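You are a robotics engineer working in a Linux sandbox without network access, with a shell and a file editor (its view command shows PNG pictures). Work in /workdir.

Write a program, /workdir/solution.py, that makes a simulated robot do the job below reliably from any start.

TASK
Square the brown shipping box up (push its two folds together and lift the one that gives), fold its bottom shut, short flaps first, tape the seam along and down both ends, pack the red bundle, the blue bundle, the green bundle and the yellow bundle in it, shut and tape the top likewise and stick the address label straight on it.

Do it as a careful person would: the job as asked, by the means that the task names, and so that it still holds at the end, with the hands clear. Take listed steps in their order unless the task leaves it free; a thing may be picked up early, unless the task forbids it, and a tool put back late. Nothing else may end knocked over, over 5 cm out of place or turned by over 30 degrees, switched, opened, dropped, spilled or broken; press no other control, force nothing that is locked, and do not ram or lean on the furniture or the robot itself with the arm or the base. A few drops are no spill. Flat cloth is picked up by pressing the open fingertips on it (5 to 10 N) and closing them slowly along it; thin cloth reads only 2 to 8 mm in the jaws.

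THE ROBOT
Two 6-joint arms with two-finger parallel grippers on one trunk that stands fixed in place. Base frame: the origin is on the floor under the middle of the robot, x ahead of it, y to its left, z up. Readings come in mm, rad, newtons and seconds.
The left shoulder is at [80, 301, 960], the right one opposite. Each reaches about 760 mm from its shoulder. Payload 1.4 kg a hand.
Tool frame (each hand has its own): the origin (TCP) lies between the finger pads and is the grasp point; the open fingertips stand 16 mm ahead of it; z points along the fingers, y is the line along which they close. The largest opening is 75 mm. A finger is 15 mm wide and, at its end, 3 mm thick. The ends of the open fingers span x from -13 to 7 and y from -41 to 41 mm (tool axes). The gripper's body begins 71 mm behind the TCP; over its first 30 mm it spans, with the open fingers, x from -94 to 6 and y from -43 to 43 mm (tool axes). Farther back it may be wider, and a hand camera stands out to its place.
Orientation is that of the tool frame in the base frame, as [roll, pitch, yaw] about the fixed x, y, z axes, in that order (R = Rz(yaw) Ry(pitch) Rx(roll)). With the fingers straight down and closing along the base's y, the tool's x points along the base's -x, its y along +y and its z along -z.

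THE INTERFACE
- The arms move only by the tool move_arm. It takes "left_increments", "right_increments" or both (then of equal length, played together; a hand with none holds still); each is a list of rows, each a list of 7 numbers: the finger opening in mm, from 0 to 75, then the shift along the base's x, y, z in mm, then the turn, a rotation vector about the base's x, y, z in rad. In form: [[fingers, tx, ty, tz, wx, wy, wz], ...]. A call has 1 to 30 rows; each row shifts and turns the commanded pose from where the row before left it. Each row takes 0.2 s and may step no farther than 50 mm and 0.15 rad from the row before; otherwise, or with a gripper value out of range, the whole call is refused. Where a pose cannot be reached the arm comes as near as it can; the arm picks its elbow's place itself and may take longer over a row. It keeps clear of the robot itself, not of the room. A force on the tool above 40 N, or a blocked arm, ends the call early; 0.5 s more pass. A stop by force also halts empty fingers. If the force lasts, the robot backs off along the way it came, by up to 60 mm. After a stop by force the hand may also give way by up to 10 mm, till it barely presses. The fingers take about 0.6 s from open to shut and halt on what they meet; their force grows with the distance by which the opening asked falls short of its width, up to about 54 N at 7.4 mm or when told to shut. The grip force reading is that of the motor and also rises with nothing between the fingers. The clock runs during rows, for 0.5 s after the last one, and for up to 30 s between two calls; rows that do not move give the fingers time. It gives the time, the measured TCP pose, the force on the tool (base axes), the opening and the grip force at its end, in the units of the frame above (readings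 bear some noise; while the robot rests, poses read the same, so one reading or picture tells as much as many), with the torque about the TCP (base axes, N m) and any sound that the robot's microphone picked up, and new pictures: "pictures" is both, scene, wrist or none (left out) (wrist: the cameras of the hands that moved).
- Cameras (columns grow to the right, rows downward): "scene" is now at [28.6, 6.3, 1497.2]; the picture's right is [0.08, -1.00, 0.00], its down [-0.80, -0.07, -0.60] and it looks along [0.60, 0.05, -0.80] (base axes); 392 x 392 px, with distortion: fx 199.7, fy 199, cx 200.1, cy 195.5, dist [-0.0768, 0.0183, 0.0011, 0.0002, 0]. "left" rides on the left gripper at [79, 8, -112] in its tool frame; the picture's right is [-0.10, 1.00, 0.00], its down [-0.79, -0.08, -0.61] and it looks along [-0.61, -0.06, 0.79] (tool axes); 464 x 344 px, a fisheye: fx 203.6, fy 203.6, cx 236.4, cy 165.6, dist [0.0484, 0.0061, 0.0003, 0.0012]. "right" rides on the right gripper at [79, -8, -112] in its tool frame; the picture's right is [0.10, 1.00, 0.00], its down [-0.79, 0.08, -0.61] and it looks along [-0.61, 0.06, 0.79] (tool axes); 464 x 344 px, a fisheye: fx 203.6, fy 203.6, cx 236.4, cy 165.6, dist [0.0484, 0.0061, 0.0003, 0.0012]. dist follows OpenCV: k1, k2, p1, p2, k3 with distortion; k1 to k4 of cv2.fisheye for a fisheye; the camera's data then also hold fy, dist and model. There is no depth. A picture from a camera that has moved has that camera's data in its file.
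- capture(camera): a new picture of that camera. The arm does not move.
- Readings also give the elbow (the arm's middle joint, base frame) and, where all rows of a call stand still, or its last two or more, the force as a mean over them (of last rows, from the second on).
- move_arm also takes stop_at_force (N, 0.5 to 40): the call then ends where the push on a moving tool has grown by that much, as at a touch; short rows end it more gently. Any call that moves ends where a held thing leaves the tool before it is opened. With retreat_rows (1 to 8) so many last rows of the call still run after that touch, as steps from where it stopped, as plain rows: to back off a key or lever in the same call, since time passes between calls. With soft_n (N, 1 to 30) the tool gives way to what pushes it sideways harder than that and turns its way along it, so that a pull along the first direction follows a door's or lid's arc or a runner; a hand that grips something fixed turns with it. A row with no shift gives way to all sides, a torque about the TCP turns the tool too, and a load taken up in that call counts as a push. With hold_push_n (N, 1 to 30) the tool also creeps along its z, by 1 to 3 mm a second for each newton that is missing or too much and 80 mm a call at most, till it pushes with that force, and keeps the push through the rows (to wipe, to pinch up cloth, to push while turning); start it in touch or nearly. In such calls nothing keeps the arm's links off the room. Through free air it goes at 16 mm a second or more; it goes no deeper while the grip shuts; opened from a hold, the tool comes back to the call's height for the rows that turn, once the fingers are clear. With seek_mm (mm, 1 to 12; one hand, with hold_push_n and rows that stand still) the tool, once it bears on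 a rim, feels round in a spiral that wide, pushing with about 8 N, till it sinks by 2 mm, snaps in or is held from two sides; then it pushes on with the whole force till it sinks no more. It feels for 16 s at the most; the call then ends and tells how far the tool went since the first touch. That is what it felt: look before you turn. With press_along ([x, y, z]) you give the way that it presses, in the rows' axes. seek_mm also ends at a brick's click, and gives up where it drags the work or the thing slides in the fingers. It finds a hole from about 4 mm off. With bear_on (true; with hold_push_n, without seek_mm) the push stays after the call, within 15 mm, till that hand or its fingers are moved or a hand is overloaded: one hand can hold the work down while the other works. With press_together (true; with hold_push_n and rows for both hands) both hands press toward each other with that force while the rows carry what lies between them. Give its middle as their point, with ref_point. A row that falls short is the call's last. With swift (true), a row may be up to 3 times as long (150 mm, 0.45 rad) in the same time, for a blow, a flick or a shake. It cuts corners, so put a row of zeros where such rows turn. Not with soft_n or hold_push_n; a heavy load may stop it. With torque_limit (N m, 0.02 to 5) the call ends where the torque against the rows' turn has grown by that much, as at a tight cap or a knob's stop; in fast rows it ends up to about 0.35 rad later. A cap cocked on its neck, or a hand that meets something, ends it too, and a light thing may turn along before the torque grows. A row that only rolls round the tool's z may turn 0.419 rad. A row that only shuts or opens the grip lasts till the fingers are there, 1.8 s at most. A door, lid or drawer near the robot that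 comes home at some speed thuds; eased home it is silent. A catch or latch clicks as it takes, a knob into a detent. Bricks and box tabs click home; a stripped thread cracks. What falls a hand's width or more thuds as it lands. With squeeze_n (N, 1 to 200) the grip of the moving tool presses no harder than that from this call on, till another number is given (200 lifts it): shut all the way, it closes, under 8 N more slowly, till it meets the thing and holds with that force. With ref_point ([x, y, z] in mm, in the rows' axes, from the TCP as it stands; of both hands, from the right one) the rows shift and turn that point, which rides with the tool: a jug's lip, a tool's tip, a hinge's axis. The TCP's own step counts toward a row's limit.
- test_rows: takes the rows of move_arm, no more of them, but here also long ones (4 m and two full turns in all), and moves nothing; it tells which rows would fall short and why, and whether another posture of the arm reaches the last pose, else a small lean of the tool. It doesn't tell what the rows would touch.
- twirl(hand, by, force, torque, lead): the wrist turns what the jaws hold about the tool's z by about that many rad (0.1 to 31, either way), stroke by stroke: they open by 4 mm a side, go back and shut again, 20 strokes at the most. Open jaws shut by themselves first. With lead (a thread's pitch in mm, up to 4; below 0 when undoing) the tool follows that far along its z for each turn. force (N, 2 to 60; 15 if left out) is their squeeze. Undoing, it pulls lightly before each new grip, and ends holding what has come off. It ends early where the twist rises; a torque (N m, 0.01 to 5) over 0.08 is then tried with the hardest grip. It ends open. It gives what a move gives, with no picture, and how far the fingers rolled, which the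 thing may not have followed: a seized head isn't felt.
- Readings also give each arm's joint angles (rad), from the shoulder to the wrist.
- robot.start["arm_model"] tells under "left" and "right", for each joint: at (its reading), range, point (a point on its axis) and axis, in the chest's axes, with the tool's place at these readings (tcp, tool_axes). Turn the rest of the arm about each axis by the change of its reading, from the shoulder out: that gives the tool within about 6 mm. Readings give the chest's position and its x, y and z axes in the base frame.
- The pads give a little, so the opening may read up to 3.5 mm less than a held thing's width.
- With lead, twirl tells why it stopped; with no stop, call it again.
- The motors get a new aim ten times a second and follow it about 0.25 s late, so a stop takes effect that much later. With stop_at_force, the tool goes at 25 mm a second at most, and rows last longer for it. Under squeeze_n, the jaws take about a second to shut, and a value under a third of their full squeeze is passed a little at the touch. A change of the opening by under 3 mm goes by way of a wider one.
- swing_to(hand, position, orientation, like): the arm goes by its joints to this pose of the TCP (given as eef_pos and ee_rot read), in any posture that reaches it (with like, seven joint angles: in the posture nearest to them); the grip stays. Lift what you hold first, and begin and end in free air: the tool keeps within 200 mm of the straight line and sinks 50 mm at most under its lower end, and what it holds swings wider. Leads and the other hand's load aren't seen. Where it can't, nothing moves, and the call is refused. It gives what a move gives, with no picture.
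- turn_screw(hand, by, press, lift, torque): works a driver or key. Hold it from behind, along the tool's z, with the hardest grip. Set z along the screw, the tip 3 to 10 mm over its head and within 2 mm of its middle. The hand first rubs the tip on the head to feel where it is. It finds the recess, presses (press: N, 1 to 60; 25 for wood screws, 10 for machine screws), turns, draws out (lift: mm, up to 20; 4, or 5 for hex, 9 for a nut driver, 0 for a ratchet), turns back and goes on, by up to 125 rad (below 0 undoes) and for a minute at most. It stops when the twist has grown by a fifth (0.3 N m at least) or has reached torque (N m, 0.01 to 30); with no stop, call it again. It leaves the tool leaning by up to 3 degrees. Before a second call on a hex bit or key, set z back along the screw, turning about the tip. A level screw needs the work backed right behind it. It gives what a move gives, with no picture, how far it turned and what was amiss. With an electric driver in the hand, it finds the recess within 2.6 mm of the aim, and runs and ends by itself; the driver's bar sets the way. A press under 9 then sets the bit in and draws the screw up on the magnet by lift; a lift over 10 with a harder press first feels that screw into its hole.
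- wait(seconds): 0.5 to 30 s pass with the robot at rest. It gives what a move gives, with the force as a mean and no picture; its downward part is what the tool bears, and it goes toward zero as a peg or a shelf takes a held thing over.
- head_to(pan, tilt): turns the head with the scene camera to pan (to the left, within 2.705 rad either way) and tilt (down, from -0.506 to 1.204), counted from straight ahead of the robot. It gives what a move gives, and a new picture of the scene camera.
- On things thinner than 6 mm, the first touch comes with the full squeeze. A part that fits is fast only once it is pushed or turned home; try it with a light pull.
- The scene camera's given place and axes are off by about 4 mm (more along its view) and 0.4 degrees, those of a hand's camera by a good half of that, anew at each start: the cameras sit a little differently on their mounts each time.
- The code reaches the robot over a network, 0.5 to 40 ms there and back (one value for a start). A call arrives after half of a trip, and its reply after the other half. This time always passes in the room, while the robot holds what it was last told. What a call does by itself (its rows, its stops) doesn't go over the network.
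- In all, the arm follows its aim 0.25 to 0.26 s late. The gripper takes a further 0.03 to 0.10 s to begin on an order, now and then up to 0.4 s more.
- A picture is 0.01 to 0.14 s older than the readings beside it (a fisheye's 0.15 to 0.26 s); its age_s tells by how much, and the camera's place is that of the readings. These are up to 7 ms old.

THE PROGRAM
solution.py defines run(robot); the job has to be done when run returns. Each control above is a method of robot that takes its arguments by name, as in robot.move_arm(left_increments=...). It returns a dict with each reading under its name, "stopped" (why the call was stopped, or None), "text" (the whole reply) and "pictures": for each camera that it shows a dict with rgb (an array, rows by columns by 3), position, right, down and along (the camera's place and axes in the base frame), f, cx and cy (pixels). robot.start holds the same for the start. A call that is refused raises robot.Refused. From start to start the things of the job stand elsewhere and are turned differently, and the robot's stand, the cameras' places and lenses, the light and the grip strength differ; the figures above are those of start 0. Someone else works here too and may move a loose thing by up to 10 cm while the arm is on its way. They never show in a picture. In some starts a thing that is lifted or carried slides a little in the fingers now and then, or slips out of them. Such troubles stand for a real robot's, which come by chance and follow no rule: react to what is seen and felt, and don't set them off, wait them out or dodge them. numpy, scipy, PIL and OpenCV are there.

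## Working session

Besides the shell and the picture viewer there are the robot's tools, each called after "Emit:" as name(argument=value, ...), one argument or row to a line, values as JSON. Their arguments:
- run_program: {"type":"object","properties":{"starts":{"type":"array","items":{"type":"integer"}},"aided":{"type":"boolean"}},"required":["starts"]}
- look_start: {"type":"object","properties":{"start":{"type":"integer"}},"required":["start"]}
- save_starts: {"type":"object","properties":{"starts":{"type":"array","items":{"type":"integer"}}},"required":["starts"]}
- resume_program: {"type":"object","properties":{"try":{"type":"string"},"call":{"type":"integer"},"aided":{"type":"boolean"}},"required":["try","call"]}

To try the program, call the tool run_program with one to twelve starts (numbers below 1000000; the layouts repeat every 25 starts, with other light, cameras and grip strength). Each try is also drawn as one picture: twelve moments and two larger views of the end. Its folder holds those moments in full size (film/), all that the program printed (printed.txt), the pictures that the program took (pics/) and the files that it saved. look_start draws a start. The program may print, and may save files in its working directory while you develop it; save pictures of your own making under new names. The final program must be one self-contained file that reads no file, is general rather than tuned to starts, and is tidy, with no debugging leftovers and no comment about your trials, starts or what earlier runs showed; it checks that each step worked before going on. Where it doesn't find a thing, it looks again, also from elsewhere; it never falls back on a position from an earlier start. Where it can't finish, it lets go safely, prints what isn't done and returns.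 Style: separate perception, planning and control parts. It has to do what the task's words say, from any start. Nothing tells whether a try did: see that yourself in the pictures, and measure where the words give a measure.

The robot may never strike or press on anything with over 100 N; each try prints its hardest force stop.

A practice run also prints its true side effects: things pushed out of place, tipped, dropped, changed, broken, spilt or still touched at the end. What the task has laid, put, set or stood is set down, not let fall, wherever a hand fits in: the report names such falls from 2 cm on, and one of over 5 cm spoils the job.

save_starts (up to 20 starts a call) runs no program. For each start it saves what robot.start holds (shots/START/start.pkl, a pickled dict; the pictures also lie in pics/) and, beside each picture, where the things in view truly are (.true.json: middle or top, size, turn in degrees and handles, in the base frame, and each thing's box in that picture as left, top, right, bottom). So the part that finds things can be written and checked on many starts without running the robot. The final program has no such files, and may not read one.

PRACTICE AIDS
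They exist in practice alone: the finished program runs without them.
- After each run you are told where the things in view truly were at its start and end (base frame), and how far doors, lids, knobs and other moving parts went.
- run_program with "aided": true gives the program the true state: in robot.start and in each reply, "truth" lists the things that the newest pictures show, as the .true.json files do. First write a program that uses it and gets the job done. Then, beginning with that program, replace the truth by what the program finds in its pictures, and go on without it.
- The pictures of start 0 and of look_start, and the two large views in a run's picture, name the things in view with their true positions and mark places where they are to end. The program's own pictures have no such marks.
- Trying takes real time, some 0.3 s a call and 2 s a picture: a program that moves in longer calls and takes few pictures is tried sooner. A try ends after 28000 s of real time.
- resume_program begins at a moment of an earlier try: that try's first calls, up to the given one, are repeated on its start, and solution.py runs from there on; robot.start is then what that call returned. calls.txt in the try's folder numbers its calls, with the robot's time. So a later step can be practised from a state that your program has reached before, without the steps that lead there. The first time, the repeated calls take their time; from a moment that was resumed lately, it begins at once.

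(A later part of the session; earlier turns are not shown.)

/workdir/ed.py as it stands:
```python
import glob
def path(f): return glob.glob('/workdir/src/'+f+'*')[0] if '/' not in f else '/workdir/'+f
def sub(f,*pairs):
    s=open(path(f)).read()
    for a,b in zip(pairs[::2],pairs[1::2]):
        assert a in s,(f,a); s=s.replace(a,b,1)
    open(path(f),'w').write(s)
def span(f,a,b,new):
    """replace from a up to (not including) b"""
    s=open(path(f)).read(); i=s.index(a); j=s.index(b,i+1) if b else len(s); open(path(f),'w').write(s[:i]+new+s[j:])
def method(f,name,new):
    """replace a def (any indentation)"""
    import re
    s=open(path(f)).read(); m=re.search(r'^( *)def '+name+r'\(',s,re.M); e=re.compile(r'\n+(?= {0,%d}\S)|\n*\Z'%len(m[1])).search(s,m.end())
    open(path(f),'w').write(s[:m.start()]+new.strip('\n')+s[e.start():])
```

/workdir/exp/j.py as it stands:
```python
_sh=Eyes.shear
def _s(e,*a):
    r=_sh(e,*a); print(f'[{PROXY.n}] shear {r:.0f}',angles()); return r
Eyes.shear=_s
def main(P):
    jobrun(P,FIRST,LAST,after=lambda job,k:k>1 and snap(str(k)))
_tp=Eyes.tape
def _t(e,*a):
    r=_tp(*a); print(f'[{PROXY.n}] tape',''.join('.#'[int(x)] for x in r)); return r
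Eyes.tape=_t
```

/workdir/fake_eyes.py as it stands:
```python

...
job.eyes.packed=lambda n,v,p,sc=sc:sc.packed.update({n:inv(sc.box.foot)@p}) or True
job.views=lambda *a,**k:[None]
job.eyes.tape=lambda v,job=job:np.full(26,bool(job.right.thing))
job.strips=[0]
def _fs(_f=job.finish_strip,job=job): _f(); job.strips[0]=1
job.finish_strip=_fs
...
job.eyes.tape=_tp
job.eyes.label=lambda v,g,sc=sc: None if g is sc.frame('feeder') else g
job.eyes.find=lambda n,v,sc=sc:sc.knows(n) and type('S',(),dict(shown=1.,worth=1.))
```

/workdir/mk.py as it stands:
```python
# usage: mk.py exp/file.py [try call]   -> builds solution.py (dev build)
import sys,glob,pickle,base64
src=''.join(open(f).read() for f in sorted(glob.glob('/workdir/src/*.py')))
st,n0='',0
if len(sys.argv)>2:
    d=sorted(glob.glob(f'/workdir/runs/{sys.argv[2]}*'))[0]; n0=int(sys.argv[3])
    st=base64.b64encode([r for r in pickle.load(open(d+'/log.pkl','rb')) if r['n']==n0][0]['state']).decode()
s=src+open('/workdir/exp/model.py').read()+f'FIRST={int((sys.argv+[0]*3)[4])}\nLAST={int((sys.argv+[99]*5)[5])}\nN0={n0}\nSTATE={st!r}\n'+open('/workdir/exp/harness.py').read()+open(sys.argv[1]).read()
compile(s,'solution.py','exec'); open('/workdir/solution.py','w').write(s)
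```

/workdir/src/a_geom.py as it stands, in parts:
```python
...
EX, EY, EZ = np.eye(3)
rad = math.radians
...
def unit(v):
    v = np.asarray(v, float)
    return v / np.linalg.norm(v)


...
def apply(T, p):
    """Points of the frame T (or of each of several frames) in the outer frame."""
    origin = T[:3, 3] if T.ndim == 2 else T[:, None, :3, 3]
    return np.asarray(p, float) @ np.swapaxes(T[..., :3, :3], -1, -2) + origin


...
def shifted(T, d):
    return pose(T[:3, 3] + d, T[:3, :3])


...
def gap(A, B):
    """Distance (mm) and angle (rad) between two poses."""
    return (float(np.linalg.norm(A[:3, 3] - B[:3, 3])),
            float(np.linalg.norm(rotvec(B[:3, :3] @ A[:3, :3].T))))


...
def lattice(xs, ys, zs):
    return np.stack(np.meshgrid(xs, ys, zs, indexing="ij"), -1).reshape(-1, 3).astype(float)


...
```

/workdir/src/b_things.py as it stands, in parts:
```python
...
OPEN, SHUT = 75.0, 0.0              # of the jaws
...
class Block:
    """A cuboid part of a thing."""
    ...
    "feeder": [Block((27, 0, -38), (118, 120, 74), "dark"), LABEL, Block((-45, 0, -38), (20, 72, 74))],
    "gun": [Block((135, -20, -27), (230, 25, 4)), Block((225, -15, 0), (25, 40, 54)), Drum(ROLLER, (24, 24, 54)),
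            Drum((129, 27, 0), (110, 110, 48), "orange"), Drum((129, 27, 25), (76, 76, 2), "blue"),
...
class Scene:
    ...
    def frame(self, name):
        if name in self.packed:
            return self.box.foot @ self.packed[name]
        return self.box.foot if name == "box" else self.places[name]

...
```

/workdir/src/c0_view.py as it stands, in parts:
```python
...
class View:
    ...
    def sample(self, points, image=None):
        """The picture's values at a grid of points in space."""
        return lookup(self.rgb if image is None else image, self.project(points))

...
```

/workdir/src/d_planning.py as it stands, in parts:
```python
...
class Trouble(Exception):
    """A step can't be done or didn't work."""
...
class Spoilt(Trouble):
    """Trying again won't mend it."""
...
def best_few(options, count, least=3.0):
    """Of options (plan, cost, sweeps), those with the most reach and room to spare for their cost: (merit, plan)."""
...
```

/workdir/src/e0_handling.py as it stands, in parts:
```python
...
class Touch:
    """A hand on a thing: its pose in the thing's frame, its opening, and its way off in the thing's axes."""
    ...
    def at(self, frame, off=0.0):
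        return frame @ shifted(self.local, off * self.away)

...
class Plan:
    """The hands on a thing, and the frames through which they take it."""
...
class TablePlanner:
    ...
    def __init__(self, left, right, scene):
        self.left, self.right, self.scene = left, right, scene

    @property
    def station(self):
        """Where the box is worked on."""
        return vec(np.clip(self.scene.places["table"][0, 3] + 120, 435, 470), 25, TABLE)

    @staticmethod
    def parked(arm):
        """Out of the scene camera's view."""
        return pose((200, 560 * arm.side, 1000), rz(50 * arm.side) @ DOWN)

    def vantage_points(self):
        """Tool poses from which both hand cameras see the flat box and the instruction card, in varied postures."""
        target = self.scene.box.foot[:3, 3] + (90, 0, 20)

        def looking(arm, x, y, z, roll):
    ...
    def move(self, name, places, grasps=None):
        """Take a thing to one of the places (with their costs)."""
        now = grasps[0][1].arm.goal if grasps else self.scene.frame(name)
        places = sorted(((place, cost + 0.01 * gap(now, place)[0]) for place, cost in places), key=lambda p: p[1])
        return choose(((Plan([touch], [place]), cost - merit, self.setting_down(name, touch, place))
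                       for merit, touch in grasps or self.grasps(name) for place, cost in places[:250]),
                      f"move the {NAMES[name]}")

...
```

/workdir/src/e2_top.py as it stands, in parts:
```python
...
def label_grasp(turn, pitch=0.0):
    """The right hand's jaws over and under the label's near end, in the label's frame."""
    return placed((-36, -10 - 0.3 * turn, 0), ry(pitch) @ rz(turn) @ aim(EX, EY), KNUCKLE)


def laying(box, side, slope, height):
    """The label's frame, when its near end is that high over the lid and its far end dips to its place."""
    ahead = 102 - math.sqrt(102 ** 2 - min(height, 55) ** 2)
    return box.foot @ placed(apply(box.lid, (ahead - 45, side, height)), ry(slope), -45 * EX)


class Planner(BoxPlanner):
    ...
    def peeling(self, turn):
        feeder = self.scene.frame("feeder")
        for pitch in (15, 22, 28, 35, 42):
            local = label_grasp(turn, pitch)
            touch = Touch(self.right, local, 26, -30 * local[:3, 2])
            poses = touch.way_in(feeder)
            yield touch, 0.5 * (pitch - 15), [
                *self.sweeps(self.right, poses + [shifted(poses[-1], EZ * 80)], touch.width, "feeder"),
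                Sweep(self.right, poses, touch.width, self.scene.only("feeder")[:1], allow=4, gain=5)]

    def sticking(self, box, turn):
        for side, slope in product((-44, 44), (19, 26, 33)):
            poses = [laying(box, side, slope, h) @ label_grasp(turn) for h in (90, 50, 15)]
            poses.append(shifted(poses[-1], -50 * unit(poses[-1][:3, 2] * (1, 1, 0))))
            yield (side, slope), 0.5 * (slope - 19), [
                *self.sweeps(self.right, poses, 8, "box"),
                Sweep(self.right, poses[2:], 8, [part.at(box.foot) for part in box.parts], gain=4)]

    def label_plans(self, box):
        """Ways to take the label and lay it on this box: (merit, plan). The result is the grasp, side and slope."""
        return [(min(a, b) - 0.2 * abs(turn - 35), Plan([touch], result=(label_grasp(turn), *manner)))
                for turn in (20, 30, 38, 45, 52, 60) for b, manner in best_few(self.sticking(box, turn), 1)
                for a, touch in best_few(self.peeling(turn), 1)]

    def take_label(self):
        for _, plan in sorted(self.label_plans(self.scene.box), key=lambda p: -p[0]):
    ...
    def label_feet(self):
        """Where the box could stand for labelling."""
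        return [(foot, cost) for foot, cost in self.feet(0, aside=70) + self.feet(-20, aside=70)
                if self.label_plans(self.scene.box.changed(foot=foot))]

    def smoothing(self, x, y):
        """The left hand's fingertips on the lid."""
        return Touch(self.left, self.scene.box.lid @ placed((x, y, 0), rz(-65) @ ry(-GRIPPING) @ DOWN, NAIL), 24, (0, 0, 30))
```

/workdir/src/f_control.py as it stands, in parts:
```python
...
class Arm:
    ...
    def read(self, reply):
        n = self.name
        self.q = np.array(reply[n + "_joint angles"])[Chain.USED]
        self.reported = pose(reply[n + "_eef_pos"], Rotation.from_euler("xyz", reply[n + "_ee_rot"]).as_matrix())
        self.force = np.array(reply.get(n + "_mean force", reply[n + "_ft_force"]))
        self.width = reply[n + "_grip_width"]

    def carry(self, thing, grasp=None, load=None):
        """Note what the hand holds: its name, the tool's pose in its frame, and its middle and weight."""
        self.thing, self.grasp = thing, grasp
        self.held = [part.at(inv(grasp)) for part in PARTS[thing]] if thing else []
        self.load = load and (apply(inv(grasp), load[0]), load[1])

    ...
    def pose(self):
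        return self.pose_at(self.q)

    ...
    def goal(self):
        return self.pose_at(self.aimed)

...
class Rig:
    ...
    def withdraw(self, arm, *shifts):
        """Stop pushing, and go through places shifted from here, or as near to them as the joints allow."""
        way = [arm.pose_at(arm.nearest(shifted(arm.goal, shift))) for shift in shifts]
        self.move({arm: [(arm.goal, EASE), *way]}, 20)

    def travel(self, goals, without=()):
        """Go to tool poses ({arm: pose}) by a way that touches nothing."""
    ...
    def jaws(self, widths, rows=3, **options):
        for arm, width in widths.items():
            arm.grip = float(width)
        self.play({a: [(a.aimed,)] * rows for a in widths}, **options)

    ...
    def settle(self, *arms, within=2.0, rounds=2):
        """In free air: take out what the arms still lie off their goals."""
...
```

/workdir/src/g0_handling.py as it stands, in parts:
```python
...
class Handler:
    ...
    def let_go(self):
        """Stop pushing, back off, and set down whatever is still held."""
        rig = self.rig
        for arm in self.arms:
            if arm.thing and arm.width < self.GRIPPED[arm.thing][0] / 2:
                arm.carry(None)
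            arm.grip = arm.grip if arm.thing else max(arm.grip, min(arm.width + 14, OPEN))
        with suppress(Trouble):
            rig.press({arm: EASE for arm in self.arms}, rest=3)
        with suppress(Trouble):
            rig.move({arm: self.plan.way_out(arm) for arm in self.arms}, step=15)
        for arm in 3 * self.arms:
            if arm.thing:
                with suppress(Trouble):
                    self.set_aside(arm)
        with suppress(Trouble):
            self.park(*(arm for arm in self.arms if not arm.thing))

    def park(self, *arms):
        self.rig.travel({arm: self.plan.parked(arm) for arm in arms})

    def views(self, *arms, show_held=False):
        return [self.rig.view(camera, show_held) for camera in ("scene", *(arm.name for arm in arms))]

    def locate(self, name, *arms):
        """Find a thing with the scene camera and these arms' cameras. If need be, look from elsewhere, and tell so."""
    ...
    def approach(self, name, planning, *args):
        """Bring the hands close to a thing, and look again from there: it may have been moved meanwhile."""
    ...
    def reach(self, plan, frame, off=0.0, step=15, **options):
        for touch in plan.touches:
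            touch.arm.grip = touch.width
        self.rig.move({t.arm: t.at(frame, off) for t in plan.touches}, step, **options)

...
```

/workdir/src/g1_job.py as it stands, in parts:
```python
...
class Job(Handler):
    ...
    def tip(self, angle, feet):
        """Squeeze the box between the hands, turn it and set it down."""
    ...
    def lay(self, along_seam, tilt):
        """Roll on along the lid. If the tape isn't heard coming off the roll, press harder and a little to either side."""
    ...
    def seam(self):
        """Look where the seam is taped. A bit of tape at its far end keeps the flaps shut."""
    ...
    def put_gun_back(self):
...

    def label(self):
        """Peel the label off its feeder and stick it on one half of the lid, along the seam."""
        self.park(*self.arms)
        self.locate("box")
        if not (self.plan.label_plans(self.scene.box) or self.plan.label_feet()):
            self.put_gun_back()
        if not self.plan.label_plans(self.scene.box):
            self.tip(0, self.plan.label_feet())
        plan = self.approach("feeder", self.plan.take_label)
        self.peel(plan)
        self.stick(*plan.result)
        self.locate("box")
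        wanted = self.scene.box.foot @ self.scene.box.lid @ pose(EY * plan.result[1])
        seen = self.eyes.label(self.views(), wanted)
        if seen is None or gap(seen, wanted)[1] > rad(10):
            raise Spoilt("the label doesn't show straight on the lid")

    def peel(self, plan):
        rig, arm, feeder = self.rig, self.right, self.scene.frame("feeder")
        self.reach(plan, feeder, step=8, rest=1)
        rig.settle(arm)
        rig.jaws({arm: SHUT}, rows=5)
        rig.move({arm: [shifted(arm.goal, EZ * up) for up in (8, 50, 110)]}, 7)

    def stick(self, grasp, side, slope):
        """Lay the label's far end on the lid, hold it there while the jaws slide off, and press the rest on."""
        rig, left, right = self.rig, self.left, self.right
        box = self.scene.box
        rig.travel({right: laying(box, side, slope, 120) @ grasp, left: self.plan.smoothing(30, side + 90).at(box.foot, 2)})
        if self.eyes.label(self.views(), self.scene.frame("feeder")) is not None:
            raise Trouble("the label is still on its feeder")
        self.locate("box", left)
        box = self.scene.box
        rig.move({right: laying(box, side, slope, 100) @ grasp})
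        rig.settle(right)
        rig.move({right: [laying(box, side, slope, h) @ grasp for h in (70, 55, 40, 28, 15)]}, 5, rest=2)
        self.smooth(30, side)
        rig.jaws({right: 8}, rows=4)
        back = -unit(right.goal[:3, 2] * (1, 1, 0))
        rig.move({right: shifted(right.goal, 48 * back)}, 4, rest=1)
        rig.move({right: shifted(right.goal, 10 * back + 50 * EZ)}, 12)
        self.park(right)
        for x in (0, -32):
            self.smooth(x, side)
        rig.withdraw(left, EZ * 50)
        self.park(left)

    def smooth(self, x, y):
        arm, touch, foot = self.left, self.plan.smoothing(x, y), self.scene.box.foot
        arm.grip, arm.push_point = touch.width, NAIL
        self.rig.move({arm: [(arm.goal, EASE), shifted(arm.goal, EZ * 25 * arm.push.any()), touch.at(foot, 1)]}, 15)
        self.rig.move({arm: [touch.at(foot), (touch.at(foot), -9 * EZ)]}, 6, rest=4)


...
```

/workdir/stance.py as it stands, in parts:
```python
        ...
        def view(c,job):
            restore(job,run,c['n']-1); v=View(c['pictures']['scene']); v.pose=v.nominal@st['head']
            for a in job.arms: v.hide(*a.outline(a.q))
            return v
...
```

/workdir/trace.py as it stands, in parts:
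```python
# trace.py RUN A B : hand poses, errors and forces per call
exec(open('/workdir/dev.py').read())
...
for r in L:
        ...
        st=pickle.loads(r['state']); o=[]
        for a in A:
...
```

View /workdir/tmp/a.png

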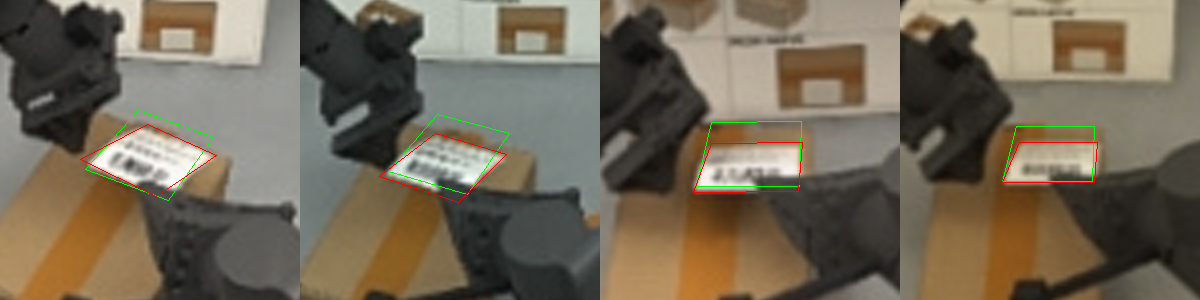

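```bash
cd /workdir && cp -r src bak/src_059 && python3 - <<'E'
exec(open('ed.py').read())
sub('b_things','''    "gun": [Block((135''','''    "label": [Block((5, 0, -12), (104, 76, 28))],       # as it droops from the jaws
    "gun": [Block((135''')
sub('c3','''    @staticmethod
    def label(views, guess):''','''    def label_taken(self, views):
        """Whether the feeder's top shows dark where the label lay."""
        points = apply(self.scene.frame("feeder"), lattice(range(-10, 51, 10), range(-25, 26, 10), [0]))[None]
        return sum(np.sum(np.sign(view.sample(points).mean(-1) - 0.85 * np.median(view.rgb[view.clear > 0]))
                          * view.sample(points, view.clear)) for view in views) <= 0

    @staticmethod
    def label(views, guess):''')
sub('e2','touch = Touch(self.right, local, 26, -30 * local[:3, 2])','touch = Touch(self.right, local, 22 + 0.65 * pitch, -34 * local[:3, 2])',
 '''    def sticking(self, box, turn):''','''    def sticking(self, box, grasp):''',
 'laying(box, side, slope, h) @ label_grasp(turn) for h','laying(box, side, slope, h) @ grasp for h')
method('e2','label_plans','''
    def label_plans(self, box):
        """Ways to take the label so that it can be laid on this box: (merit, plan)."""
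        return [(min(a, b) - 0.2 * abs(turn - 35), Plan([touch], result=label_grasp(turn)))
                for turn in (20, 30, 38, 45, 52, 60) for b, _ in best_few(self.sticking(box, label_grasp(turn)), 1, 5)
                for a, touch in best_few(self.peeling(turn), 1)]
''')
span('g1','    def label(self):','    def smooth(self','''    def label(self):
        """Peel the label off its feeder and stick it on one half of the lid, along the seam."""
        if not self.right.thing:
            self.peel()
        wanted = self.stick()
        self.locate("box")
        wanted = self.scene.box.foot @ wanted
        seen = self.eyes.label(self.views(), wanted)
        if seen is None or gap(seen, wanted)[0] > 40:
            raise Trouble("the label doesn't show on the lid")
        if gap(seen, wanted)[1] > rad(10):
            raise Spoilt("the label isn't straight")

    def peel(self):
        rig, arm = self.rig, self.right
        self.park(*self.arms)
        self.locate("box")
        if not (self.plan.label_plans(self.scene.box) or self.plan.label_feet()):
            self.put_gun_back()
        if not self.plan.label_plans(self.scene.box):
            self.tip(0, self.plan.label_feet())
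        plan = self.approach("feeder", self.plan.take_label)
        self.reach(plan, self.scene.frame("feeder"), step=8, rest=1)
        rig.settle(arm)
        rig.jaws({arm: SHUT}, rows=5)
        rig.move({arm: [shifted(arm.goal, EZ * up) for up in (8, 50, 110)]}, 7)
        arm.carry("label", plan.result)
        if not self.eyes.label_taken(self.views(arm)):
            arm.carry(None)
            raise Trouble("the label is still on its feeder")

    def stick(self):
        """Lay the label's far end on the lid, hold it there while the jaws slide off, and press the rest on.

        Gives the label's place in the frame of the box's foot.
        """
        rig, left, right, box, grasp = self.rig, self.left, self.right, self.scene.box, self.right.grasp
        side, slope = best_few(self.plan.sticking(box, grasp), 1, -np.inf)[0][1]
        rig.travel({right: laying(box, side, slope, 120) @ grasp, left: self.plan.smoothing(30, side + 90).at(box.foot, 2)})
        self.locate("box", left)
        box = self.scene.box
        rig.move({right: laying(box, side, slope, 100) @ grasp})
        rig.settle(right)
        rig.move({right: [laying(box, side, slope, h) @ grasp for h in (70, 55, 40, 28, 15)]}, 5, rest=2)
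        self.smooth(30, side)
        right.carry(None)
        rig.jaws({right: 8}, rows=4)
        back = -unit(right.goal[:3, 2] * (1, 1, 0))
        rig.move({right: shifted(right.goal, 48 * back)}, 4, rest=1)
        rig.move({right: shifted(right.goal, 10 * back + 50 * EZ)}, 12)
        self.park(right)
        for x in (0, -32):
            self.smooth(x, side)
        rig.withdraw(left, EZ * 50)
        self.park(left)
        return box.lid @ pose(EY * side)

''')
sub('g0','if arm.thing and arm.width < self.GRIPPED[arm.thing][0] / 2:','if arm.load and arm.width < self.GRIPPED[arm.thing][0] / 2:',
'''        for arm in 3 * self.arms:
            if arm.thing:''','''        for arm in 3 * self.arms:
            if arm.load:''')
E
grep -h "left the tool" runs/*/out.txt | grep STOP | wc -l; grep "left the tool" runs/*/out.txt | grep STOP | cut -c1-110; grep -l "has slid" runs/*/out.txt
```

```text
7
runs/047_start0/out.txt:  [39] STOP stopped in row 8 (right hand): the held thing left the tool; the commanded
runs/047_start0/out.txt:  [215] STOP stopped in row 7 (right hand): the held thing left the tool; the commande
runs/055_start0/out.txt:  [219] STOP stopped in row 24 (right hand): the held thing left the tool; the command
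runs/057_start4/out.txt:  [240] STOP stopped in row 7 (right hand): the held thing left the tool; the commande
runs/059_start13/out.txt:  [329] STOP stopped in row 4 (left hand): the held thing left the tool; the commande
runs/059_start14/out.txt:  [171] STOP stopped in row 8 (right hand): the held thing left the tool; the command
runs/059_start14/out.txt:  [366] STOP stopped in row 6 (left hand): the held thing left the tool; the commande
```

```bash
cd /workdir && python3 trace.py 055_start0 212 222; grep -A12 "left the tool" runs/055_start0/out.txt | cut -c1-150; echo; python3 trace.py 059_start14 168 173;python3 trace.py 057_start4 238 241; python3 trace.py 047_start0 213 216;  python3 trace.py 059_start13 327 330; ls runs/055_start0/pics | tail -12
```

```text
212 t324 r(464 21 1112) e(-2 -0 -6) r(-0 2 0) P(0 0 -9) F(1 -1 3) w22 rip
213 t327 r(425 39 1111) e(3 -5 -7) r(-1 1 -1) P(0 0 -9) F(1 0 3) w22 rip
214 t328 l(360 55 946) e(0 0 0) r(0 0 0) P(0 0 0) F(2 -1 8) w75 
215 t330 l(360 55 946) e(0 0 0) r(-0 0 -0) P(0 0 0) F(2 -1 6) w75 r(422 37 1114) e(-3 -2 3) r(0 1 -0) P(0 0 0) F(3 0 2) w22 
216 t332 l(335 79 976) e(-26 24 -30) r(6 7 1) P(0 0 0) F(-0 0 -2) w75 r(406 30 1135) e(-19 -9 -36) r(-3 9 0) P(0 0 0) F(-1 -2 -4) w22 
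219 t346 r(467 -362 1042) e(0 0 0) r(0 0 0) P(0 0 0) F(-0 0 -1) w0 snap
222 t352 l(199 561 999) e(-1 1 -1) r(0 0 0) P(0 0 0) F(-2 -3 -2) w75 
  [219] STOP stopped in row 24 (right hand): the held thing left the tool; the commanded pose is now the measured one
  [219] ! heard: snap
  [219] ! stopped in row 24 (right hand): the held thing left the tool; the commanded pose is now the measured one
[224] see1 box [432  25] -26 moved10  tilt90
[225] tape ######....................
[226] see1 box [430  25] -26 moved1  tilt90
[228] see1 box [432  25] -26 moved1 err[-1  0  1] kb90 fb90 lb93 lw88 rb90 tilt90
[230] see1 box [432  27] -26 moved2 err[0 2 1] kb90 fb90 lb93 lw88 rb90 tilt90
[233] see1 box [432  28] -27 moved2 err[0 5 0] kb90 fb90 lb93 lw88 rb90 tilt90
Trying again: the tape doesn't take hold on the box's end.
[247] see1 box [432  24] -25 moved4  tilt90
[248] tape ######....................
[249] see1 box [430  25] -25 moved2  tilt90
[250] see1 gun NOT FOUND 
[253] see1 gun NOT FOUND 

168 t268 r(326 -360 763) e(0 2 0) r(-0 -0 0) P(0 0 0) F(0 1 2) w55 
169 t269 r(324 -361 763) e(-1 1 -0) r(-0 0 0) P(0 0 0) F(-1 1 4) w22 
170 t271 r(324 -354 820) e(-0 0 -1) r(-0 0 0) P(0 0 0) F(2 -0 -4) w22 
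171 t274 r(401 -312 956) e(0 0 0) r(0 0 0) P(0 0 0) F(2 0 0) w0 
172 t275 l(198 559 1000) e(1 -0 -0) r(0 -0 -0) P(0 0 0) F(-0 -0 -1) w75 r(394 -318 954) e(-6 -6 -2) r(-2 2 1) P(0 0 0) F(3 0 0) w14 
173 t277 l(205 627 1025) e(2 3 0) r(1 -0 0) P(0 0 0) F(-1 -5 -2) w75 r(393 -318 1016) e(-7 -6 -0) r(-2 1 1) P(0 0 0) F(-0 0 -1) w14 
238 t374 r(415 -435 763) e(-1 0 0) r(0 0 -0) P(0 0 0) F(0 -0 2) w55 
239 t376 r(416 -435 763) e(0 -0 0) r(0 0 -0) P(0 0 0) F(1 -2 3) w22 
240 t378 r(419 -435 833) e(0 0 0) r(0 0 0) P(0 0 0) F(-1 -0 -1) w0 
241 t379 l(202 561 1001) e(0 -0 0) r(0 -0 -0) P(0 0 0) F(-0 -0 -0) w75 r(419 -435 833) e(-0 0 -0) r(-0 -0 0) P(0 0 0) F(-0 0 0) w14 
213 t288 r(424 -409 765) e(0 2 2) r(-0 -0 0) P(0 0 0) F(0 1 1) w55 
214 t290 r(422 -410 764) e(-1 1 2) r(-0 0 0) P(0 0 0) F(-0 1 3) w22 
215 t292 r(433 -416 837) e(0 0 0) r(0 0 0) P(0 0 0) F(-1 -0 -1) w0 
216 t294 l(198 558 1000) e(1 -0 -0) r(0 -0 -0) P(0 0 0) F(-0 -0 -1) w14 r(433 -415 838) e(1 1 1) r(-0 -0 0) P(0 0 0) F(-0 -0 -0) w14 
327 t542 l(641 427 768) e(5 0 3) r(0 -1 0) P(0 0 0) F(-7 -2 2) w44 
328 t544 l(622 432 832) e(-1 -1 -5) r(0 0 0) P(0 0 0) F(6 1 -1) w46 
329 t545 l(611 427 850) e(0 0 0) r(0 0 0) P(0 0 0) F(-3 -1 0) w0 
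330 t547 l(606 426 845) e(-5 -2 -4) r(-0 2 -0) P(0 0 0) F(-7 -3 -1) w14 r(201 -566 1007) e(1 -0 -0) r(-0 -0 0) P(0 0 0) F(-0 0 -0) w34 
279_scene.json
279_scene.png
280_scene.json
280_scene.png
282_scene.json
282_scene.png
283_scene.json
283_scene.png
285_scene.json
285_scene.png
286_scene.json
286_scene.png
```

```bash
cd /workdir && cat fake.py | head -70; cat fk.sh fkall.sh
```

```text
# planning check with an ideal robot and ideal eyes: fake.py LAYOUTS...
exec(open('/workdir/dev.py').read())
import time,traceback
class Fake:
    Refused=RuntimeError
    def __init__(f): s=f.start=start(0); f.r=dict(s); f.C=chains(); f.m={h:np.array(s[h+'_joint angles'])[Chain.USED] for h in HANDS}; f.t=0
    def wait(f,seconds): f.t+=seconds; return f.r
    def head_to(f,**k): return f.r
    def move_arm(f,**k):
        for h,a in f.rig.arms.items():
            f.r[h+'_joint angles']=list(np.insert(a.aimed,2,0)); w=a.grip; S=f.rig.scene
            if w==0:
                n=a.thing or min(S.places,key=lambda n:gap(S.places[n],a.goal)[0])
                w=Handler.GRIPPED[n][0] if n in Handler.GRIPPED and (a.thing or gap(S.places[n],a.goal)[0]<70) else 2.6
            f.r[h+'_grip_width']=w
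        f.t+=.5+.2*max(len(k.get(h+'_increments',[])) for h in HANDS); f.r.update(text='',stopped=None,heard='rip'); return f.r
def jitter(S,seed):
    R=np.random.default_rng(seed)
    for n in NAMES:
        old=S.frame(n)
        for _ in range(30):
            d=R.uniform(-1,1,3)*((45,45,90) if n in BUNDLES else (25,25,8)); S.put(n,nudged(old,*d))
            P=apply(S.frame(n),footprint(S.parts(n)))
            if clearance(P,0,S.blocks(n,'table'))>12 and (S.only('table')[0].distance(P*(1,1,0)+(0,0,735))<0).all() and np.hypot(*(S.frame(n)[:2,3]-(60,300 if n in BUNDLES else -300)))<700: break
        else: S.put(n,old)
def rich(x):
    if isinstance(x,dict):
        d={k:rich(v) for k,v in x.items() if k!='__class'}
        if '__class' not in x: return d
        c=globals()[x['__class']]; o=c.__new__(c); o.__dict__.update(d); return o
    return type(x)(rich(v) for v in x) if isinstance(x,(list,tuple)) else x
def restore(job,run,call):
    L=[r for r in load(run) if r['n']<=call]; st=rich(pickle.loads(L[-1]['state']))
    for a in job.arms: a.__dict__.update(st[a.name])
    job.rig.head_mount=st['head']; job.scene.__dict__.update(st['scene']); job.__dict__.update(st['job']); return L
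def go(i,seed=0,show=None,at=None):
    S=layout(i); f=Fake(); job=Job(f); f.rig=job.rig
    if seed: jitter(S,seed*100+i)
    job.scene.__dict__.update(S.__dict__); job.gun_home=S.places['gun']; sc=job.scene
    R=np.random.default_rng(i+seed*100)
    for a in job.arms: a.offsets=np.radians([.4,.4,.6,2.5,1,3])*R.normal(size=6); a.shift=R.normal(size=3)*(8,3,3)
    job.views=lambda *a,**k:[]; job.eyes.find=lambda n,v,*a,**k:sc.knows(n); log=[]
    def shear(v,g): sc.box=g[-1].raised(90) if g[-1].shear>60 else g[-1]; return sc.box.shear
    job.eyes.shear=shear; exec(open('/workdir/fake_eyes.py').read(),globals(),locals())
    for m in('pick','drag'):
        def w(n,*a,_f=getattr(job,m),_m=m,**k): r=_f(n,*a,**k); log.append(_m[0]+':'+n[:3] if _m=='pick' or n=='box' else 'RAKE%.0f'%deg(math.acos(-a[0].touches[0].local[2,2]))); return r
        setattr(job,m,w)
    play=job.rig.play; warn={}
    def checked(tracks,*a,**k):
        st=[x for x in traceback.extract_stack() if 'src/' in x.filename]; n=max(map(len,tracks.values()))
        if st[-1].name!='travel':
            Q={a:np.array([tracks[a][min(i,len(tracks[a])-1)][0] if a in tracks else a.aimed for i in range(n)])[::-3] for a in job.arms}
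            w={'apart':arms_apart(job.left,Q[job.left],job.right,Q[job.right]).min()}
            for a in tracks:
                p,r=a.outline(Q[a]); w[a.name[0]+'slack']=deg(a.chain.slack(Q[a]).min())-1; w[a.name[0]+'body']=arm_clearance(a,Q[a],[]).min()-5
                for nm in sc.places:
                    if nm!='table' and gap(sc.places[nm],a.goal)[0]>110: w[a.name[0]+nm]=clearance(p,r,sc.only(nm)).min()
            g=[x for x in st if 'src/g' in x.filename]; g=[x for x in g if 'g1' in x.filename][-1:]+g[-1:]
            for key,v in w.items():
                if v<0: key=f'{g[0].name}{g[0].lineno}.{g[1].name}:{key}'; warn[key]=min(warn.get(key,0),round(v))
        return play(tracks,*a,**k) if False else play(tracks,**k)
    job.rig.play=checked
    job.rig.view=lambda *a,**k:None
    job.park(*job.arms); t0=time.process_time(); res='ok'; ims=[topview(sc,f'{i}/{seed}')]
    first,last=int(os.environ.get('FROM',1)),int(os.environ.get('TO',99)); ck=lambda k:f'/workdir/tmp/ck/{i}_{seed}_{k}.pkl'
    while first>1 and not os.path.exists(ck(first)): first-=1
    if first>1:
        A,s,j,f.r,f.t=pickle.load(open(ck(first),'rb')); sc.__dict__.update(s); job.__dict__.update(j)
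        for a,d in zip(job.arms,A): a.__dict__.update(d)
    if at: restore(job,at[0],int(at[1])); first=int(at[2]); i=at[0]; f.move_arm()
# compact fake: only failures and unusual warnings
cd /workdir; python3 fake.py "$@" 2>&1 | sed "s/ [pd]:[a-z]*//g; s/'fold[0-9]*.fold:apart': -[1-4],\? \?//; s/'[a-z_0-9.]*:.slack': -1,\? \?//g" | grep -v "ok \({}\)\? t=" | tail -${T:-30}
cd /workdir; (sh fk.sh 0$1 2$1 3$1 4$1 5$1 6$1 7$1 > tmp/fk1.txt & sh fk.sh 1$1 8$1 9$1 10$1 11$1 12$1 13$1 14$1 > tmp/fk2.txt; wait); cat tmp/fk1.txt tmp/fk2.txt
```

```bash
cd /workdir && cat fake_eyes.py; python3 - <<'E'
s=open('/workdir/fake_eyes.py').read()
import re
s='\n'.join(l for l in s.split('\n') if 'label' not in l)+'\njob.eyes.label=lambda v,g:g; job.eyes.label_taken=lambda v:True\n'
open('/workdir/tmp/fe.py','w').write(s)
E
echo ----; cat tmp/fe.py
```

```text
job.eyes.turned=lambda *a:True; job.eyes.grasp=lambda a,v:a.grasp
job.eyes.packed=lambda n,v,p,sc=sc:sc.packed.update({n:inv(sc.box.foot)@p}) or True
job.views=lambda *a,**k:[None]
job.eyes.tape=lambda v,job=job:np.full(26,bool(job.right.thing))
job.strips=[0]
def _fs(_f=job.finish_strip,job=job): _f(); job.strips[0]=1
job.finish_strip=_fs
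def _tp(v,b,job=job): r=np.full(26,bool(job.strips[0])); job.strips[0]=0; return r
job.eyes.tape=_tp
job.eyes.label=lambda v,g,sc=sc: None if g is sc.frame('feeder') else g
job.eyes.find=lambda n,v,sc=sc:sc.knows(n) and type('S',(),dict(shown=1.,worth=1.))
----

job.eyes.turned=lambda *a:True; job.eyes.grasp=lambda a,v:a.grasp
job.eyes.packed=lambda n,v,p,sc=sc:sc.packed.update({n:inv(sc.box.foot)@p}) or True
job.views=lambda *a,**k:[None]
job.eyes.tape=lambda v,job=job:np.full(26,bool(job.right.thing))
job.strips=[0]
def _fs(_f=job.finish_strip,job=job): _f(); job.strips[0]=1
job.finish_strip=_fs
def _tp(v,b,job=job): r=np.full(26,bool(job.strips[0])); job.strips[0]=0; return r
job.eyes.tape=_tp
job.eyes.find=lambda n,v,sc=sc:sc.knows(n) and type('S',(),dict(shown=1.,worth=1.))

job.eyes.label=lambda v,g:g; job.eyes.label_taken=lambda v:True
```

```bash
cd /workdir && cp tmp/fe.py fake_eyes.py && time FROM=13 sh fkall.sh
```

```text
0/0 ok {'smooth447.smooth:apart': -4} t=779 cpu=4
2/0 ok {'smooth447.smooth:apart': -4} t=781 cpu=5
4/0 ok {'smooth447.smooth:apart': -4} t=842 cpu=4
5/0 FAIL 13 sticking the label on: the arms would meet @stick424<label390 box[435.  95.] 0  t=718 cpu=4
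7/0 ok {'smooth447.smooth:apart': -4} t=761 cpu=5
8/0 ok {'smooth447.smooth:apart': -4} t=812 cpu=4
1/0 ok {'smooth447.smooth:apart': -4} t=827 cpu=6
12/0 ok {'smooth447.smooth:apart': -4} t=797 cpu=4
13/0 ok {'smooth447.smooth:apart': -4} t=775 cpu=4
real	0m35.405s
user	1m7.447s
sys	0m0.467s
```

```bash
cd /workdir && python3 - <<'E'
exec(open('ed.py').read())
sub('g1','self.plan.smoothing(30, side + 90)','self.plan.smoothing(30, side + 120)')
E
FROM=13 sh fkall.sh; python3 mk.py exp/j.py
```

```text
0/0 ok {'smooth447.smooth:apart': -4} t=780 cpu=4
2/0 ok {'smooth447.smooth:apart': -4} t=782 cpu=5
4/0 ok {'smooth447.smooth:apart': -4} t=843 cpu=4
5/0 ok {'smooth447.smooth:apart': -4} t=784 cpu=5
7/0 ok {'smooth447.smooth:apart': -4} t=761 cpu=5
8/0 ok {'smooth447.smooth:apart': -4} t=812 cpu=4
1/0 ok {'smooth447.smooth:apart': -4} t=827 cpu=6
12/0 ok {'smooth447.smooth:apart': -4} t=797 cpu=4
13/0 ok {'smooth447.smooth:apart': -4} t=775 cpu=4
```

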